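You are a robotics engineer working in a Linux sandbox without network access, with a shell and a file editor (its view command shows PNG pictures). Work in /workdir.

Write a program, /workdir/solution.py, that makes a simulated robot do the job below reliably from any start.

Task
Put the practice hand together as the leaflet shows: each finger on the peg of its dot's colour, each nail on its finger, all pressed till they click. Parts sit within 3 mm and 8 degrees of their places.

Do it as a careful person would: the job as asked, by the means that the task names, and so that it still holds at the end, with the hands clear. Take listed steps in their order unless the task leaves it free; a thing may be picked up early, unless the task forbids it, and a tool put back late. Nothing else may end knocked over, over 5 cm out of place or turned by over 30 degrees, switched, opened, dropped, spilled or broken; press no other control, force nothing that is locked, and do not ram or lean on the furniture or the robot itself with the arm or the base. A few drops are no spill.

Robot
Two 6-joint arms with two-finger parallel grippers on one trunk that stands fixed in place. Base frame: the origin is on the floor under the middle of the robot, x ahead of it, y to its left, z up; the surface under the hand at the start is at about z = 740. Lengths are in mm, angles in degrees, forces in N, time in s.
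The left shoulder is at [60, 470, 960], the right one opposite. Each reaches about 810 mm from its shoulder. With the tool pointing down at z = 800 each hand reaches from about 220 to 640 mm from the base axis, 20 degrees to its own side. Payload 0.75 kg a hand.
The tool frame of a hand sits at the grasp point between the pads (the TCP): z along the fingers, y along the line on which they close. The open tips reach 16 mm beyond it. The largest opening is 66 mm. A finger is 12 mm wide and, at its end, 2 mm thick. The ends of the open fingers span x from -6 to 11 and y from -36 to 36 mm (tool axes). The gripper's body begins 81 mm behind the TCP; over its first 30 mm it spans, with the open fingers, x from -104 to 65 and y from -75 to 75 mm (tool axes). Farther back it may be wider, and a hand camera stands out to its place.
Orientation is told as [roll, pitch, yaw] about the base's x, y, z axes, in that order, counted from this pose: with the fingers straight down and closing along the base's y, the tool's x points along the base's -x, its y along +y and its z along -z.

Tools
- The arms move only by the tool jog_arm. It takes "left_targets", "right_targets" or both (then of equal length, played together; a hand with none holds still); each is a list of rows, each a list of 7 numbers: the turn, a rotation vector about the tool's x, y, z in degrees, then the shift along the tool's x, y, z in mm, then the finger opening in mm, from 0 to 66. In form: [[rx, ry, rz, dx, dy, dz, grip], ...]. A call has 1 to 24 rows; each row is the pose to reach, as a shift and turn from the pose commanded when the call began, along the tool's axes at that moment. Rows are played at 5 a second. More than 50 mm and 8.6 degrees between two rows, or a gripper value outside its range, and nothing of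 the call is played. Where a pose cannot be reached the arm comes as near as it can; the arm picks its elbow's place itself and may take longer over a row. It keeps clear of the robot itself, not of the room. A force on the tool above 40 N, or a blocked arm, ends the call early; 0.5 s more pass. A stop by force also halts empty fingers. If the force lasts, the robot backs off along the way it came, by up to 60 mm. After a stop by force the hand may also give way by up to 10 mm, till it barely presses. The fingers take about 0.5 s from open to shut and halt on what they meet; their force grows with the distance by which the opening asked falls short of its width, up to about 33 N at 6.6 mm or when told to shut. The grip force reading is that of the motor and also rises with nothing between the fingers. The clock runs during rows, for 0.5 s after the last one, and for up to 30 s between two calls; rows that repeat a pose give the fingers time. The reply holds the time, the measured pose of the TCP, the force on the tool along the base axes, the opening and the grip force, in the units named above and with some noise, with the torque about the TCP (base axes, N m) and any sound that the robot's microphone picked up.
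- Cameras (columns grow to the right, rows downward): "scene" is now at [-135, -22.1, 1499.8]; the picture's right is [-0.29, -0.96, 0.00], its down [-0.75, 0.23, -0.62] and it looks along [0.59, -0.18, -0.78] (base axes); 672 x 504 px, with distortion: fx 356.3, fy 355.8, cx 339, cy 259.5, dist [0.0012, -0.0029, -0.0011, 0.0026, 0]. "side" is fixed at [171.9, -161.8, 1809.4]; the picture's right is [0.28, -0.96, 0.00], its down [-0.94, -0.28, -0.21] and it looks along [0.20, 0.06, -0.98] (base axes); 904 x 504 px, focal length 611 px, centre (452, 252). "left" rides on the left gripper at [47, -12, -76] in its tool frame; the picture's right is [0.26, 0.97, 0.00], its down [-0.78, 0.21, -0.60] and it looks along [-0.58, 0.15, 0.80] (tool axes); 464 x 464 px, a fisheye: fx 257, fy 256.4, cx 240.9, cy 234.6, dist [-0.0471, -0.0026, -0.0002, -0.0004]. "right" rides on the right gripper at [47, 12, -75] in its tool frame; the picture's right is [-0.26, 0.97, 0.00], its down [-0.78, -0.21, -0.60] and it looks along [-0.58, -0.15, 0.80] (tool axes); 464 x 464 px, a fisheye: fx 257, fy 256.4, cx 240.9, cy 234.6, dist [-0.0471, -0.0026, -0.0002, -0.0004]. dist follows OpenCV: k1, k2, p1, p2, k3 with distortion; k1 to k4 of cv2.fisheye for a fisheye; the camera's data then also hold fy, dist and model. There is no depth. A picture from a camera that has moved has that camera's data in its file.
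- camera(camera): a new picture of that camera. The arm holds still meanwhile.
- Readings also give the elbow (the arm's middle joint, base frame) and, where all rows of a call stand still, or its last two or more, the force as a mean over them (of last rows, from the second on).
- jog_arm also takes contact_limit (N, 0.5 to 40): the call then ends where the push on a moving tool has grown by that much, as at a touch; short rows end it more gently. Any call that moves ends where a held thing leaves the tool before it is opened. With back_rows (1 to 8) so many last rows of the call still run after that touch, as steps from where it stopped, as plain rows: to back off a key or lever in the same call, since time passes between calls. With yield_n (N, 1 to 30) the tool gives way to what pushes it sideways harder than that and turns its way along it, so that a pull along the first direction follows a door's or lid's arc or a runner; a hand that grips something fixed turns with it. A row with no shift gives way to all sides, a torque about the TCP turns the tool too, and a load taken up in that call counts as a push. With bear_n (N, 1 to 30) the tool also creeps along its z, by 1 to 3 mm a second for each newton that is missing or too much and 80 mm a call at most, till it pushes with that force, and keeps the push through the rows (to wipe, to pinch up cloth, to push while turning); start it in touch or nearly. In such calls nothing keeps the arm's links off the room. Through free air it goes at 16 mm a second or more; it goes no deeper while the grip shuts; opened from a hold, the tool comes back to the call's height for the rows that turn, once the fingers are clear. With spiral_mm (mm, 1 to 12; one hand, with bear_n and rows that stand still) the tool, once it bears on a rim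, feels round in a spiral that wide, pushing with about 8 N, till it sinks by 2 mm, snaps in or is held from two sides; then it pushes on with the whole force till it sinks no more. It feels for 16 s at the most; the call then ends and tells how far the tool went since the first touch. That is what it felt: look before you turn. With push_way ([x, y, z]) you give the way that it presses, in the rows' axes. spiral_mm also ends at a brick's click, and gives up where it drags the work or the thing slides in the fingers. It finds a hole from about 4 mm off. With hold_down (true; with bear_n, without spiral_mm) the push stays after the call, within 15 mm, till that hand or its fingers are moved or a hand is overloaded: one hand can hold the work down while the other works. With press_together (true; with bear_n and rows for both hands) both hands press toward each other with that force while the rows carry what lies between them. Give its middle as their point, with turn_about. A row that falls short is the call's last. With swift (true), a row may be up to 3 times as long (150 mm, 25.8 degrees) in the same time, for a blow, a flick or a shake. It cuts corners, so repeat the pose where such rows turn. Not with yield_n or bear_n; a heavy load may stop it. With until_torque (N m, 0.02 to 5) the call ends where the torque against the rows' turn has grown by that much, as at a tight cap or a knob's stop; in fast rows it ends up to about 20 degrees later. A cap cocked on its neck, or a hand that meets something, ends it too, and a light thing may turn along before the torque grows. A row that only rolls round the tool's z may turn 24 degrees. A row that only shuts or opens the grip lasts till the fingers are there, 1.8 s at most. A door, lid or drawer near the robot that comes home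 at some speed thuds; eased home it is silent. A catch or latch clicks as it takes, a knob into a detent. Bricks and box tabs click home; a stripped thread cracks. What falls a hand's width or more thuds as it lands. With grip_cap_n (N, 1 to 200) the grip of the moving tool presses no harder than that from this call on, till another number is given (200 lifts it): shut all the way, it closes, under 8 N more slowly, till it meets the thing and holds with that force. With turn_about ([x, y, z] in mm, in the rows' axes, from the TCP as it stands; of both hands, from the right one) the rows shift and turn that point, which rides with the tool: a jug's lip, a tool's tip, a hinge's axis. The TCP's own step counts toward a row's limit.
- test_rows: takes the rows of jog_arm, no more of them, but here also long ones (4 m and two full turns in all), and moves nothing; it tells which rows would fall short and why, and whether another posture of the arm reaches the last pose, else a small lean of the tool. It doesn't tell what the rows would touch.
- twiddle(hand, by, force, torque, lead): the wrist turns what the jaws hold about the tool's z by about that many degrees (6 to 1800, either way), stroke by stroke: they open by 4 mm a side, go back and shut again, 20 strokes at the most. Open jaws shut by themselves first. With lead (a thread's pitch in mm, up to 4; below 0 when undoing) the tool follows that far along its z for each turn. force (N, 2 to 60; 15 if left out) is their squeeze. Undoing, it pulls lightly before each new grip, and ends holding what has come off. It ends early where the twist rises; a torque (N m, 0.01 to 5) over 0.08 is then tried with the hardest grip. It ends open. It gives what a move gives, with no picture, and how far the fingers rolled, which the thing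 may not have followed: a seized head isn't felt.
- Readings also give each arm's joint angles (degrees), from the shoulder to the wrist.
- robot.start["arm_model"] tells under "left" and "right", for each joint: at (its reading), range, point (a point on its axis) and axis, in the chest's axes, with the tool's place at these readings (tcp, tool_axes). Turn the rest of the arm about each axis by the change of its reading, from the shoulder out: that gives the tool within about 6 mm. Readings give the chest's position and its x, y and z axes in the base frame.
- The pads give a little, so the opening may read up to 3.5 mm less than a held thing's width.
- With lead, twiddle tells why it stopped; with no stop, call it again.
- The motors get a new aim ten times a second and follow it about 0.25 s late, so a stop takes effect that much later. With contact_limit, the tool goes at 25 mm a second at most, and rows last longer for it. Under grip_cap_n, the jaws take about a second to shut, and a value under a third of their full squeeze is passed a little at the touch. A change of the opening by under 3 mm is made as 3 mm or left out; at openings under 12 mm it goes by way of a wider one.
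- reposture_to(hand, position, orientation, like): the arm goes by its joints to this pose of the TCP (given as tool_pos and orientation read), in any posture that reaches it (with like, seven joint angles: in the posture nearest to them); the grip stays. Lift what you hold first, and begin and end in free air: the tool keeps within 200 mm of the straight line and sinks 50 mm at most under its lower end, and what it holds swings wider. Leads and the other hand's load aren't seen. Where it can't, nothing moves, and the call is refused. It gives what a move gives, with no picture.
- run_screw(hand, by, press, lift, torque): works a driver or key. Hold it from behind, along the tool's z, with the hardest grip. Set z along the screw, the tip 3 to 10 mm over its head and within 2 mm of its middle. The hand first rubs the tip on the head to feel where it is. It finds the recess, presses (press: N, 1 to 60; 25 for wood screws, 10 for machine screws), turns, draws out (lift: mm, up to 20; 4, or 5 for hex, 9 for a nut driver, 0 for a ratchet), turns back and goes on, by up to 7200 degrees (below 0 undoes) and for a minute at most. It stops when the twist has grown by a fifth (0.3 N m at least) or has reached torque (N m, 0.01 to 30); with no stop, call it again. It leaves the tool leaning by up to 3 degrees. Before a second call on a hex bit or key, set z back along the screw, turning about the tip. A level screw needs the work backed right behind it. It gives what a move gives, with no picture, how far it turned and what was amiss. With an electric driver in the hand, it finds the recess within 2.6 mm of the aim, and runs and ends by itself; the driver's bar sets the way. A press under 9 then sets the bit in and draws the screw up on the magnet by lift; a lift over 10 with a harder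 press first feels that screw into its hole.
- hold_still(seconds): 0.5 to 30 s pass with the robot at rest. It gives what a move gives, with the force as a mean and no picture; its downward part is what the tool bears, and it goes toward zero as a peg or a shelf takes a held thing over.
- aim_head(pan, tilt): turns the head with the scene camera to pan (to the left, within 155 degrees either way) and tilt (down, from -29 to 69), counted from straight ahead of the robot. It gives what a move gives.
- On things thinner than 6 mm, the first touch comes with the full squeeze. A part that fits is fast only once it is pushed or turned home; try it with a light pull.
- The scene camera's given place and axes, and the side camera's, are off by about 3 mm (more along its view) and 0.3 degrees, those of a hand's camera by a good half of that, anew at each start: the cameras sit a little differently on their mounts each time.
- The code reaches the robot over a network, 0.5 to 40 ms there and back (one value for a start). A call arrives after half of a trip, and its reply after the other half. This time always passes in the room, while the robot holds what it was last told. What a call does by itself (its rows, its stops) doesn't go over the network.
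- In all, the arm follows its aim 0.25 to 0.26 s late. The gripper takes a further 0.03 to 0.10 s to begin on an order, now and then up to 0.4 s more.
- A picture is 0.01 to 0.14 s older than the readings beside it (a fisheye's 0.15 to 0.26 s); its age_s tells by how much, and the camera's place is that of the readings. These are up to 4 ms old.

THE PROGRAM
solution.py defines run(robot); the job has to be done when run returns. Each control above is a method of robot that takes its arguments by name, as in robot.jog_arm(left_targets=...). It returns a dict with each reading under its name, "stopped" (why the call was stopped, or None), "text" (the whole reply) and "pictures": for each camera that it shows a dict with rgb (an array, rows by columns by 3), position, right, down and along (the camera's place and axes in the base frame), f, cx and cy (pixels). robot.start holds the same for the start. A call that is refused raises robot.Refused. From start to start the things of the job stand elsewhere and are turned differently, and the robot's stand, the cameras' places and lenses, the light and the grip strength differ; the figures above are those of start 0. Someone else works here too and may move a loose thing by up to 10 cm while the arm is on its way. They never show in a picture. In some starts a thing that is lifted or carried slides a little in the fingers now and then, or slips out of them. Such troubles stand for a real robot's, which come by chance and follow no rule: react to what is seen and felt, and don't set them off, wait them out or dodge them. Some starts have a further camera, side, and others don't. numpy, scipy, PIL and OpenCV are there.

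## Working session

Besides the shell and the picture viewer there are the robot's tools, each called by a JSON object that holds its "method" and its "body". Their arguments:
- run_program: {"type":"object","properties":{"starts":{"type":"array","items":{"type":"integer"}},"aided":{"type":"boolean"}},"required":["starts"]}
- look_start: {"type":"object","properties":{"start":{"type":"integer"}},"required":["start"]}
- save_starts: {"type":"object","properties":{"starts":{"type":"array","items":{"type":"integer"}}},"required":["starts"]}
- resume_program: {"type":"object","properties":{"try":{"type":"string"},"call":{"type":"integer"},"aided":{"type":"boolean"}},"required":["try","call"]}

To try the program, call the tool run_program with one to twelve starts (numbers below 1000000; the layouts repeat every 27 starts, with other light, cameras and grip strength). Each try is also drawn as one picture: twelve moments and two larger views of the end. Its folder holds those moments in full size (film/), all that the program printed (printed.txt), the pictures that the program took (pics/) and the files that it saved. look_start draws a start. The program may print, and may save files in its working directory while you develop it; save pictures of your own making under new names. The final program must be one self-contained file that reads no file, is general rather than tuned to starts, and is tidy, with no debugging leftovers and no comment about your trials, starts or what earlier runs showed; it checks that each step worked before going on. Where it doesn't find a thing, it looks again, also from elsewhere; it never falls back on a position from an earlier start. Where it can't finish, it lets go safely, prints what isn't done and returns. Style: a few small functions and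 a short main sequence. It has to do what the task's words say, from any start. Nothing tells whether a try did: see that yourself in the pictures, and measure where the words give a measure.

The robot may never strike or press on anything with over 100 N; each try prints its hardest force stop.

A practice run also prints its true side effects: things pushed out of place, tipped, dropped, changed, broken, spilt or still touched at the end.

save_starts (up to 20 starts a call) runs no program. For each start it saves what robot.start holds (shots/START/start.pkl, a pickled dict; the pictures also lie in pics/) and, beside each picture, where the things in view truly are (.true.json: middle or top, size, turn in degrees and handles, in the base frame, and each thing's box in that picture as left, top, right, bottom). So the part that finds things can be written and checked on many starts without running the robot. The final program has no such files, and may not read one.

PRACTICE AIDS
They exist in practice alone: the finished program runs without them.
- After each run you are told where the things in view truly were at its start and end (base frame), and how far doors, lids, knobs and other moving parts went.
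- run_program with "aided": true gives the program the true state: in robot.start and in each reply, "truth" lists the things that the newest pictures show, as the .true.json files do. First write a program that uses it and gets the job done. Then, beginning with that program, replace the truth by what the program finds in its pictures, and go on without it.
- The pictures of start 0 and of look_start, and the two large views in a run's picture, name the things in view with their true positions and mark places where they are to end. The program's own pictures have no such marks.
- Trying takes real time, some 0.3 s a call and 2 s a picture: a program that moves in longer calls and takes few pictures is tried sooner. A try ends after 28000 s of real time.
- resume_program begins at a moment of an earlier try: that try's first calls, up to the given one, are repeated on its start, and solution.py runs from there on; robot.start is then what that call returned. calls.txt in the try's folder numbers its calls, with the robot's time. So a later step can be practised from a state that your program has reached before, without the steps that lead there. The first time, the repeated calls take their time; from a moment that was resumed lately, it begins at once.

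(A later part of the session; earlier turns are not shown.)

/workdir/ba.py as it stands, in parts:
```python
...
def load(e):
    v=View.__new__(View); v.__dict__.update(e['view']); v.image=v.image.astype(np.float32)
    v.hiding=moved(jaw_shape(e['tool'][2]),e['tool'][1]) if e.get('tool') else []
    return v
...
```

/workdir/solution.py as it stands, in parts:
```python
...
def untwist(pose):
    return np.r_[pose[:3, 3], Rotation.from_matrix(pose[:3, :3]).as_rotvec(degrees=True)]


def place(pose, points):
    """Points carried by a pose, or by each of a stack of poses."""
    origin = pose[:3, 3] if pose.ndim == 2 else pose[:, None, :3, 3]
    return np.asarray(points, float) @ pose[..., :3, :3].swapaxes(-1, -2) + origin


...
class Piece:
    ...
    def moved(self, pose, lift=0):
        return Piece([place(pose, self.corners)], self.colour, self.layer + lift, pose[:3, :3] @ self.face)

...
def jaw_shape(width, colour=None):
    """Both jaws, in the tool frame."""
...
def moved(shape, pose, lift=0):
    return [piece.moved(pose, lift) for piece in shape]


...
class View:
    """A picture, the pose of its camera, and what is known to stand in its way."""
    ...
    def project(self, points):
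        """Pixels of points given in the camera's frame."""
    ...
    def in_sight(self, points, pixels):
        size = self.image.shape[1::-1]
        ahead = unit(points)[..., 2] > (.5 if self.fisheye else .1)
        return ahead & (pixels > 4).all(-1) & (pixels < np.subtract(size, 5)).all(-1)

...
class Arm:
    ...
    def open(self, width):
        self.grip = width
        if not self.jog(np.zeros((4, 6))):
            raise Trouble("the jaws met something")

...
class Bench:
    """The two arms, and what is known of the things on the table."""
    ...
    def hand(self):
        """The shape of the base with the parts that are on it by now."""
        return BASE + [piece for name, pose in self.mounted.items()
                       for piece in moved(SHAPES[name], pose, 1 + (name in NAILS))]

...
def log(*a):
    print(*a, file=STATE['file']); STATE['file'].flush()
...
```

View /workdir/view/a.png

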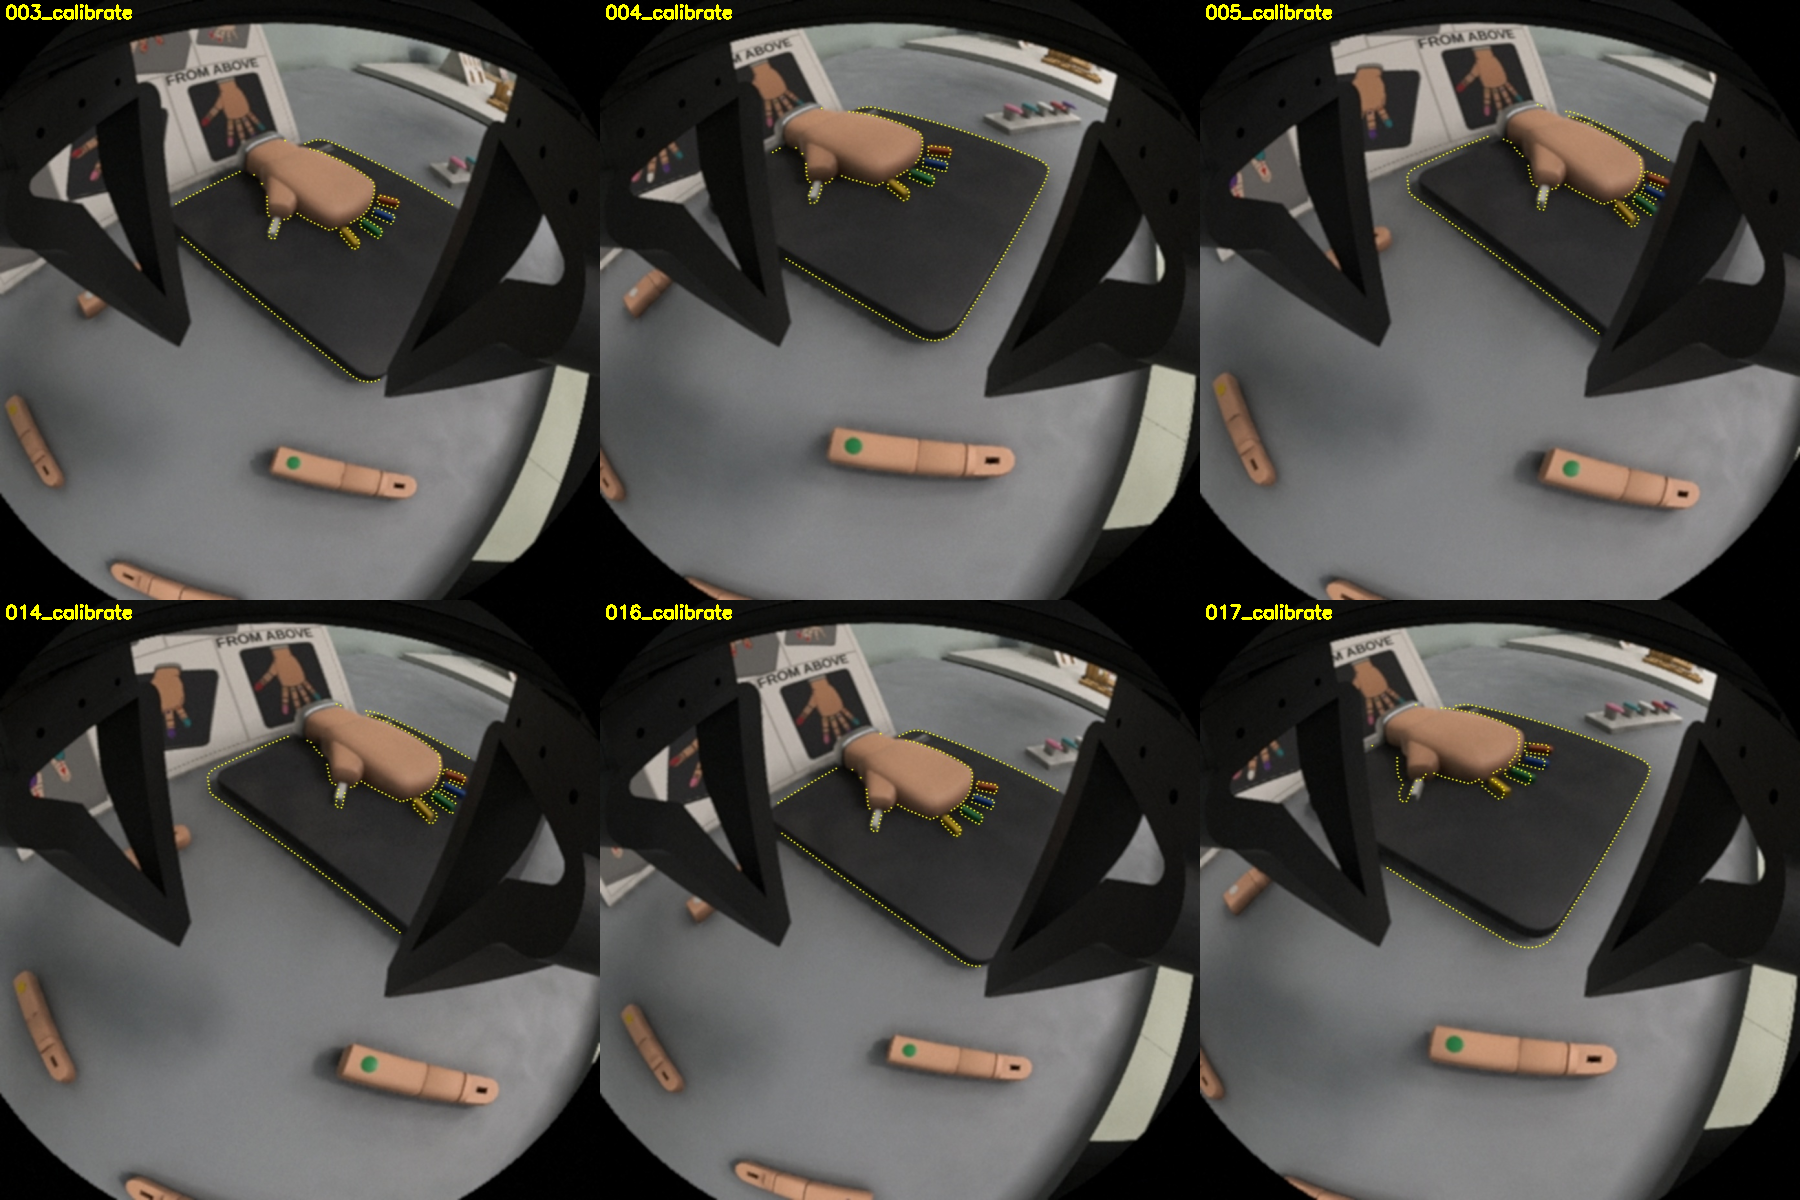

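```bash
cd /workdir && cat > v47.py <<'E'
import sys, pickle, glob, time, numpy as np, cv2
from solution import *
import solution as S
np.set_printoptions(precision=2, suppress=True, linewidth=200)
fit = S._fit
def view(e):
    v = View.__new__(View); v.__dict__.update(e['view']); v.image = v.image.astype(np.float32)
    t = e['tool']; v.hiding = moved(jaw_shape(t[2]), t[1]); return v
for d in sys.argv[1:]:
    try: L = pickle.load(open(d + '/log.pkl', 'rb'))
    except Exception as x: continue
    for k, e in enumerate(L):
        if e['tag'] != 'calibrate': continue
        v = view(e); b = Bench.__new__(Bench); b.mounted = e['mounted']; guess = e['fits'][0][2]
        res = [fit(v, b.hand(), guess, (10, 10, 10, 4, 4, 6), r) for r in ((14, 10, 8, 5, 3, 2, 2), (8, 6, 5, 4, 3, 2, 2), (5, 4, 3, 3, 2, 2), (3, 3, 2, 2))]
        best = max(res, key=lambda r: r[1])
        print(d[-13:], k, e['tool'][0], np.array([r[1] for r in res]), untwist(inv(res[0][0]) @ best[0]))
E
python3 v47.py runs/067_start2096; ls -d runs/0[56]* | tr '\n' ' '
```

```text
067_start2096 3 left [0.81 0.62 0.63 0.6 ] [ 0.  0.  0. -0. -0. -0.]
067_start2096 4 left [0.82 0.82 0.82 0.82] [ 0.  0.  0.  0. -0.  0.]
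067_start2096 5 left [0.45 0.81 0.81 0.81] [ 0.7  -7.8  -4.76 -1.27  2.78 -4.55]
067_start2096 7 right [0.97 0.97 0.97 0.97] [ 0. -0.  0. -0.  0. -0.]
067_start2096 8 right [0.98 0.98 0.98 0.98] [ 0. -0. -0.  0.  0. -0.]
067_start2096 9 right [0.93 0.93 0.93 0.93] [-0. -0. -0.  0. -0. -0.]
067_start2096 10 right [0.95 0.95 0.95 0.95] [-0. -0. -0. -0.  0.  0.]
067_start2096 12 left [0.85 0.86 0.86 0.86] [ 0.02 -0.04 -0.04 -0.01  0.01 -0.01]
067_start2096 13 left [0.82 0.82 0.82 0.82] [ 0. -0.  0. -0. -0.  0.]
067_start2096 14 left [0.47 0.76 0.76 0.76] [ 1.54 -8.41 -5.24 -1.24  2.49 -4.33]
067_start2096 16 left [0.84 0.84 0.84 0.84] [-0. -0.  0. -0. -0.  0.]
067_start2096 17 left [0.84 0.84 0.84 0.84] [-0.01  0.05  0.07  0.02 -0.01 -0.  ]
runs/050_start2026 runs/050_start2027 runs/050_start2028 runs/050_start2029 runs/051_start2027 runs/051_start2032 runs/051_start2033 runs/051_start2034 runs/051_start2035 runs/051_start2036 runs/051_start2037 runs/051_start2038 runs/051_start2039 runs/051_start2040 runs/051_start2041 runs/051_start2042 runs/052_start2035 runs/052_start2039 runs/052_start2043 runs/052_start2044 runs/052_start2045 runs/052_start2046 runs/052_start2047 runs/052_start2048 runs/052_start2049 runs/052_start2050 runs/052_start2051 runs/052_start2052 runs/053_start2039 runs/053_start2047 runs/053_start2048 runs/053_start2053 runs/053_start2054 runs/053_start2055 runs/053_start2056 runs/053_start2057 runs/053_start2058 runs/053_start2059 runs/053_start2060 runs/053_start2061 runs/054_start2030 runs/054_start2053 runs/054_start2057 runs/054_start2062 runs/054_start2063 runs/054_start2064 runs/054_start2065 runs/054_start2066 runs/054_start2067 runs/054_start2068 runs/054_start2069 runs/054_start2070 runs/055_start2071 runs/055_start2072 runs/055_start2073 runs/055_start2074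 runs/055_start2075 runs/055_start2076 runs/055_start2077 runs/055_start2078 runs/055_start2079 runs/055_start271828 runs/055_start31415 runs/055_start577215 runs/056_start2079 runs/057_start2053 runs/057_start2061 runs/057_start2072 runs/057_start2074 runs/057_start2079 runs/058_start2053 runs/058_start2072 runs/058_start2074 runs/058_start2079 runs/059_start2079 runs/060_start2079 runs/061_start2080 runs/061_start2081 runs/061_start2082 runs/061_start2083 runs/061_start2084 runs/061_start2085 runs/061_start2086 runs/061_start2087 runs/061_start2088 runs/061_start2089 runs/061_start2090 runs/061_start2091 runs/062_start2088 runs/063_start2088 runs/064_start2080 runs/064_start2081 runs/064_start2083 runs/064_start2085 runs/064_start2086 runs/064_start2089 runs/065_start2092 runs/065_start2093 runs/065_start2094 runs/065_start2095 runs/065_start2096 runs/065_start2097 runs/065_start2098 runs/065_start2099 runs/065_start2100 runs/065_start2101 runs/065_start2102 runs/065_start2103 runs/067_start2096 
```

```bash
cd /workdir && python3 - <<'E'
import os
p=sorted((int(x.split('_')[0]),x) for x in os.listdir('runs/065_start2092/pics') if x.endswith('png'))
print([x[:-4] for n,x in p if 120<n<330])
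E
awk '$2>240 && $2<380' runs/065_start2092/calls.txt | tr '\n' ';' | cut -c1-1800
```

```text
['121_left', '143_right', '146_right', '148_right', '155_right', '157_right', '161_right', '165_right', '170_right', '185_right', '189_scene', '191_right', '194_right', '201_scene', '203_right', '205_right', '210_left', '215_right', '219_scene', '221_right', '224_right', '228_scene', '230_right', '233_right', '237_scene', '239_right', '242_right', '246_scene', '248_right', '251_right', '254_scene', '256_right', '259_right', '262_scene', '264_right', '267_right', '271_scene', '273_left', '276_left', '278_left', '293_right', '298_right', '300_right', '305_right', '307_right', '310_right', '313_right', '318_right']
128 241.3 s jog_arm;129 241.3 s camera;130 244.0 s jog_arm;131 246.1 s jog_arm;132 246.1 s camera;133 248.3 s jog_arm;134 250.0 s jog_arm;135 251.5 s jog_arm;136 251.5 s camera;137 253.5 s jog_arm;138 255.5 s jog_arm;139 257.4 s jog_arm;140 257.4 s camera;141 259.8 s jog_arm;142 262.6 s jog_arm;143 264.1 s jog_arm;144 266.8 s jog_arm;145 268.7 s jog_arm;146 270.6 s jog_arm;147 271.9 s jog_arm;148 273.3 s jog_arm;149 274.6 s jog_arm;150 275.9 s jog_arm;151 276.8 s jog_arm;152 278.9 s jog_arm;153 280.5 s jog_arm;154 280.5 s camera;155 285.6 s jog_arm;156 286.6 s aim_head;157 286.6 s camera;158 293.6 s jog_arm;159 293.6 s camera;160 297.3 s jog_arm;161 298.8 s jog_arm;162 298.8 s camera;163 299.6 s reposture_to;164 300.5 s jog_arm;165 305.8 s jog_arm;166 307.2 s jog_arm;167 308.2 s aim_head;168 308.2 s camera;169 313.5 s jog_arm;170 313.5 s camera;171 319.4 s jog_arm;172 319.4 s camera;173 326.1 s jog_arm;174 326.9 s jog_arm;175 331.6 s jog_arm;176 331.6 s camera;177 337.3 s jog_arm;178 342.6 s jog_arm;179 343.4 s jog_arm;180 343.4 s camera;181 350.0 s jog_arm;182 350.7 s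 jog_arm;183 351.7 s aim_head;184 351.7 s camera;185 356.9 s jog_arm;186 356.9 s camera;187 363.0 s jog_arm;188 363.9 s jog_arm;189 363.9 s camera;190 370.5 s jog_arm;191 371.5 s aim_head;192 371.5 s camera;193 376.8 s jog_arm;194 376.8 s camera;
```

```bash
cd /workdir && python3 - <<'E'
import cv2, numpy as np, json
d='runs/065_start2092/pics/'
ims=[]
for n in ('191_right','194_right','205_right','210_left','215_right','224_right'):
    im=cv2.imread(d+n+'.png')[::-1,::-1]; im=cv2.resize(im,None,fx=1.3,fy=1.3); im=np.ascontiguousarray(im); cv2.putText(im,n,(5,18),0,.6,(0,255,255),2); ims.append(im)
    j=json.load(open(d+n+'.json')); print(n,j['position'],j['along'])
cv2.imwrite('view/a.png',np.vstack([np.hstack(ims[:3]),np.hstack(ims[3:])]))
E
```

```text
191_right [264.1, -154.3, 938.8] [-0.0351, 0.5639, -0.8251]
194_right [257.9, -70.3, 873.2] [-0.1264, 0.5284, -0.8395]
205_right [271.0, -133.8, 939.1] [-0.1103, 0.5475, -0.8295]
210_left [356.3, 238.5, 937.1] [0.3767, -0.4645, -0.8014]
215_right [289.2, -219.1, 937.9] [-0.3621, 0.4433, -0.82]
224_right [282.1, -232.1, 940.1] [-0.2705, 0.5005, -0.8224]
```

View /workdir/view/a.png

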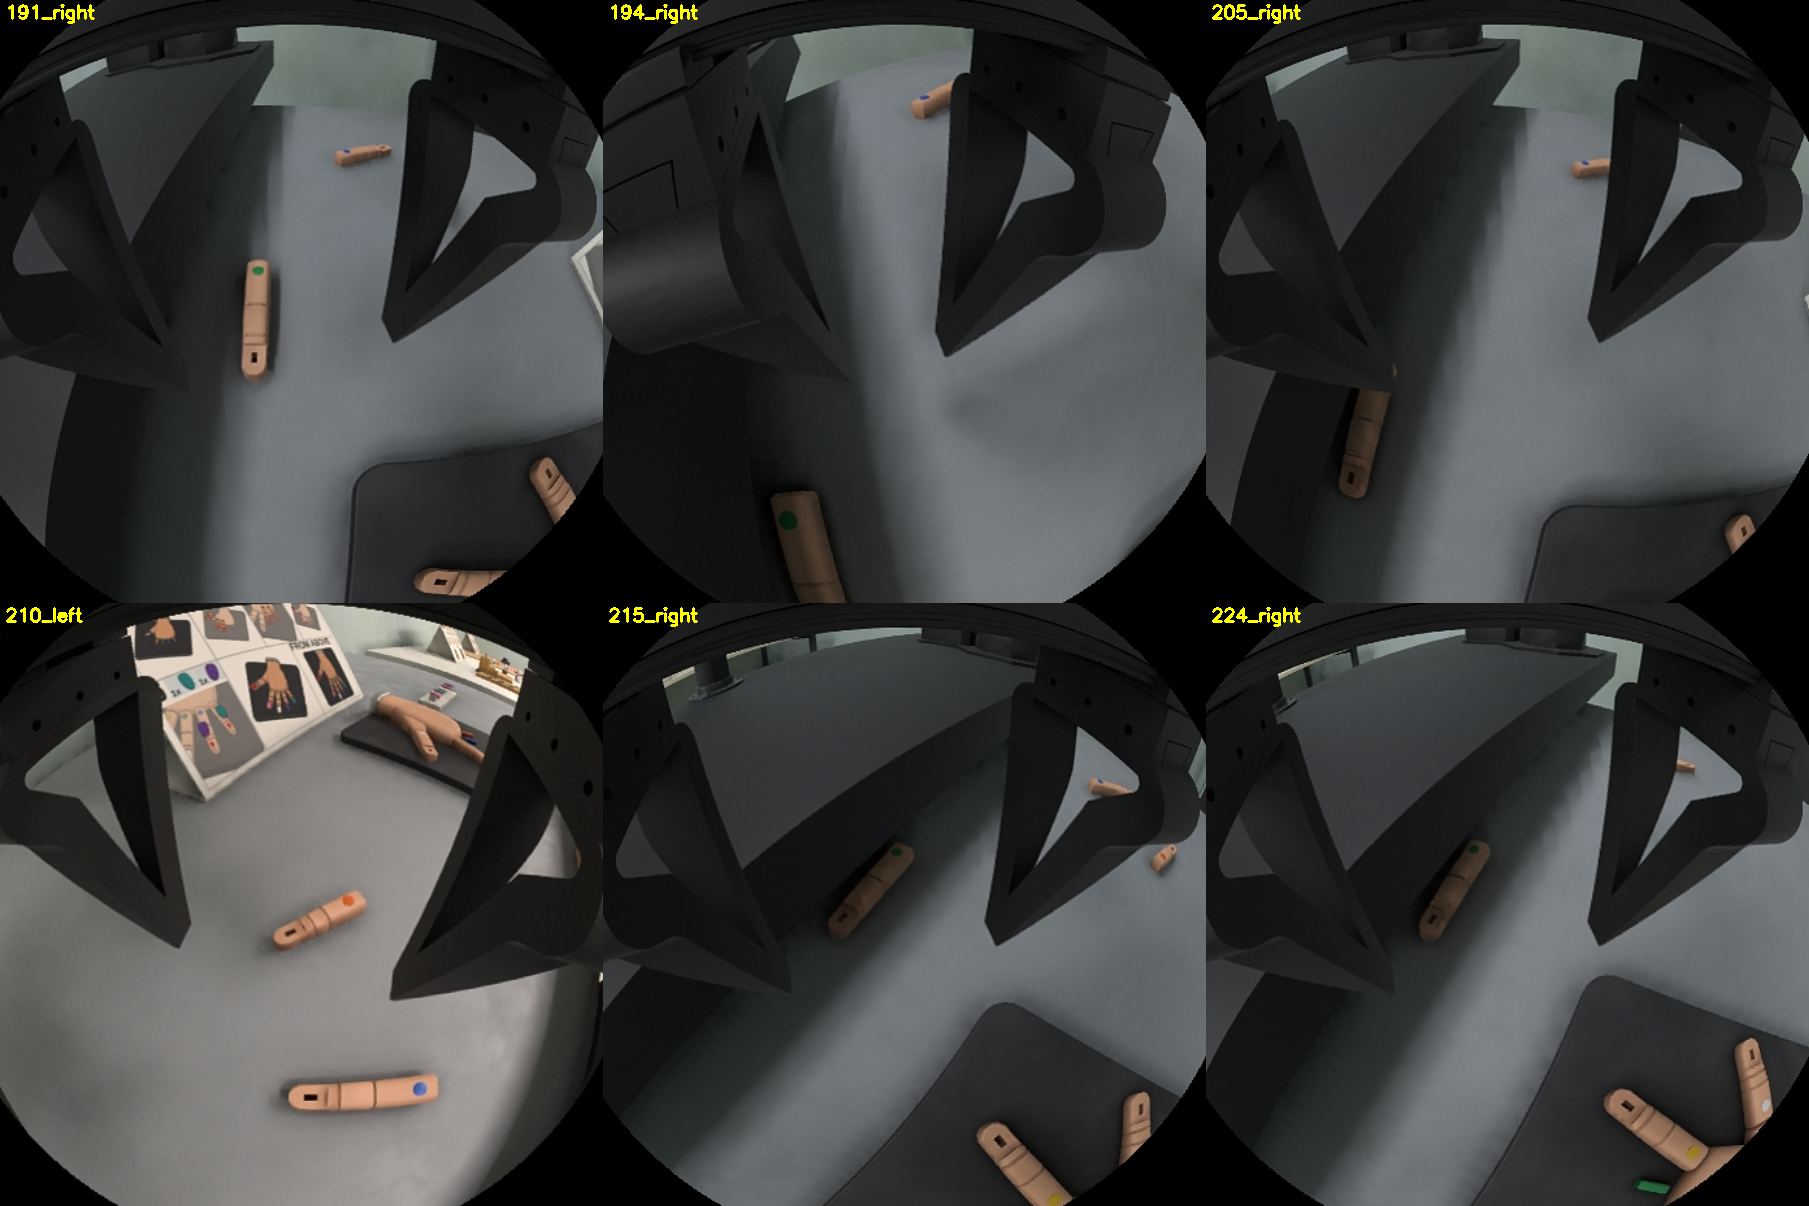

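```bash
cd /workdir && cat > v48.py <<'E'
import sys, pickle, glob, time, numpy as np, cv2
from solution import *
np.set_printoptions(precision=1, suppress=True, linewidth=200)
def view(e):
    v = View.__new__(View); v.__dict__.update(e['view']); v.image = v.image.astype(np.float32); return v
for d in ('064_start2080', '064_start2089'):
    L = pickle.load(open('runs/' + d + '/log.pkl', 'rb'))
    for k, e in enumerate(L):
        p = e['view']['pose']
        if e['tool'] and p[0, 3] < 330 and p[0, 2] < -.1: print(d, k, e['tag'], p[:3, 3], p[:3, 2])
E
python3 v48.py | head -50
```

```text
064_start2080 12 refit [273.8 233.5 857. ] [-0.2 -0.7 -0.6]
064_start2080 13 refit [281.7 229.  840.4] [-0.2 -0.7 -0.6]
064_start2080 61 refit [323.2  75.6 868.1] [-0.2 -0.6 -0.8]
064_start2080 62 refit [323.9  76.8 853.4] [-0.2 -0.6 -0.8]
064_start2080 80 refit [ 322.  -178.2  883.2] [-0.4  0.4 -0.8]
064_start2080 81 refit [ 322.3 -177.5  868. ] [-0.4  0.4 -0.8]
064_start2080 103 refit [ 305.3 -516.6  853.5] [-0.3  0.7 -0.6]
064_start2080 104 refit [ 303.4 -512.3  837.5] [-0.3  0.7 -0.6]
064_start2080 155 look [ 306.8 -758.2  935.3] [-0.5 -0.3 -0.8]
064_start2080 195 look [ 309.9 -785.3  936.6] [-0.6 -0.2 -0.8]
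064_start2080 261 look [ 308.1 -759.6  935.9] [-0.5 -0.3 -0.8]
064_start2080 316 look [ 310.  -786.7  937.1] [-0.6 -0.2 -0.8]
064_start2080 360 look [ 308.1 -762.7  936.6] [-0.5 -0.3 -0.8]
064_start2080 427 look [ 308.4 -761.4  935. ] [-0.5 -0.3 -0.8]
064_start2080 542 refit [ 298.5 -380.3  878.7] [-0.2  0.1 -1. ]
064_start2080 543 refit [ 297.1 -367.8  867.9] [-0.2  0.1 -1. ]
064_start2080 546 refit [ 309.4 -110.2  885.7] [-0.1 -0.6 -0.8]
064_start2080 547 refit [ 310.4 -110.5  866.9] [-0.2 -0.6 -0.8]
064_start2080 569 look [ 290.2 -352.5  935.2] [-0.3  0.5 -0.8]
064_start2080 570 look [ 287.4 -357.5  900.7] [-0.3  0.5 -0.8]
064_start2080 573 look [ 271.5 -399.2  937. ] [-0.1  0.6 -0.8]
064_start2080 574 look [ 290.5 -352.5  900.5] [-0.3  0.5 -0.8]
064_start2080 577 look [ 276.5 -381.9  936.2] [-0.2  0.6 -0.8]
064_start2080 578 look [ 288.1 -359.9  901.3] [-0.3  0.5 -0.8]
064_start2080 581 look [ 289.6 -350.   936.2] [-0.3  0.5 -0.8]
064_start2080 582 look [ 288.7 -357.8  900.6] [-0.3  0.5 -0.8]
064_start2080 585 look [ 272.6 -399.7  936.6] [-0.1  0.6 -0.8]
064_start2080 586 look [ 290.3 -351.6  900.9] [-0.3  0.5 -0.8]
064_start2080 589 look [ 276.4 -382.9  936.3] [-0.2  0.6 -0.8]
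064_start2080 590 look [ 287.4 -358.8  900.6] [-0.3  0.5 -0.8]
064_start2080 593 look [ 289.4 -348.5  936.5] [-0.3  0.5 -0.8]
064_start2080 594 look [ 288.2 -357.2  901.3] [-0.3  0.5 -0.8]
064_start2080 611 look [ 310.3 -657.8  936.8] [-0.6 -0.2 -0.8]
064_start2080 613 look [ 307.  -763.3  937.2] [-0.5 -0.3 -0.8]
064_start2080 662 look [ 311.5 -679.8  937.3] [-0.6 -0.1 -0.8]
064_start2080 664 look [ 310.2 -791.5  937.1] [-0.6 -0.2 -0.8]
064_start2080 713 look [ 310.1 -658.8  937.5] [-0.6 -0.2 -0.8]
064_start2080 715 look [ 308.5 -762.1  936.9] [-0.5 -0.3 -0.8]
064_start2080 746 look [ 307.9 -761.6  936.8] [-0.5 -0.3 -0.8]
064_start2080 803 look [ 311.1 -678.3  937.2] [-0.6 -0.1 -0.8]
064_start2080 805 look [ 310.2 -785.3  937.3] [-0.6 -0.2 -0.8]
064_start2080 828 look [ 307.9 -763.4  935.6] [-0.5 -0.3 -0.8]
064_start2080 845 look [ 276.9 -382.6  934.2] [-0.2  0.6 -0.8]
064_start2080 846 look [ 286.8 -359.5  901.1] [-0.3  0.5 -0.8]
064_start2080 849 look [ 289.2 -349.4  936.4] [-0.3  0.5 -0.8]
064_start2080 850 look [ 287.4 -357.1  901.2] [-0.3  0.5 -0.8]
064_start2080 853 look [ 272.3 -399.6  936.9] [-0.1  0.6 -0.8]
064_start2080 854 look [ 291.  -351.1  900.6] [-0.3  0.5 -0.8]
064_start2080 857 look [ 276.1 -381.8  936. ] [-0.2  0.6 -0.8]
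064_start2080 858 look [ 287.8 -359.9  901.2] [-0.3  0.5 -0.8]
```

```bash
cd /workdir && cat > v49.py <<'E'
import sys, pickle, glob, time, numpy as np, cv2
from solution import *
def view(e):
    v = View.__new__(View); v.__dict__.update(e['view']); v.image = v.image.astype(np.float32); return v
L = pickle.load(open('runs/064_start2080/log.pkl', 'rb'))
ims=[]
for k in (569, 570, 573, 13, 104, 547):
    v = view(L[k]); s = 1.3
    im = cv2.resize((255 * (np.clip(v.image, 0, 255) / 255) ** .5).astype(np.uint8)[..., ::-1], None, fx=s, fy=s, interpolation=cv2.INTER_CUBIC)
    for (x, z), c in zip(eval(sys.argv[1]), ((0, 255, 255), (0, 0, 255), (0, 255, 0), (255, 0, 0))):
        pts = np.array([(x, y, z) for y in range(-900, 700, 15)], float)
        loc = place(inv(v.pose), pts); px = v.project(loc)
        for u in px[v.in_sight(loc, px)]: cv2.circle(im, tuple(int(a) for a in (u + .5) * s - .5), 1, c, -1)
    ims.append(im[::-1, ::-1])
cv2.imwrite('view/a.png', np.vstack([np.hstack(ims[:3]), np.hstack(ims[3:])]))
E
python3 v49.py "[(180,837),(180,777),(180,740),(150,740)]"
```

```text
(no output)
```

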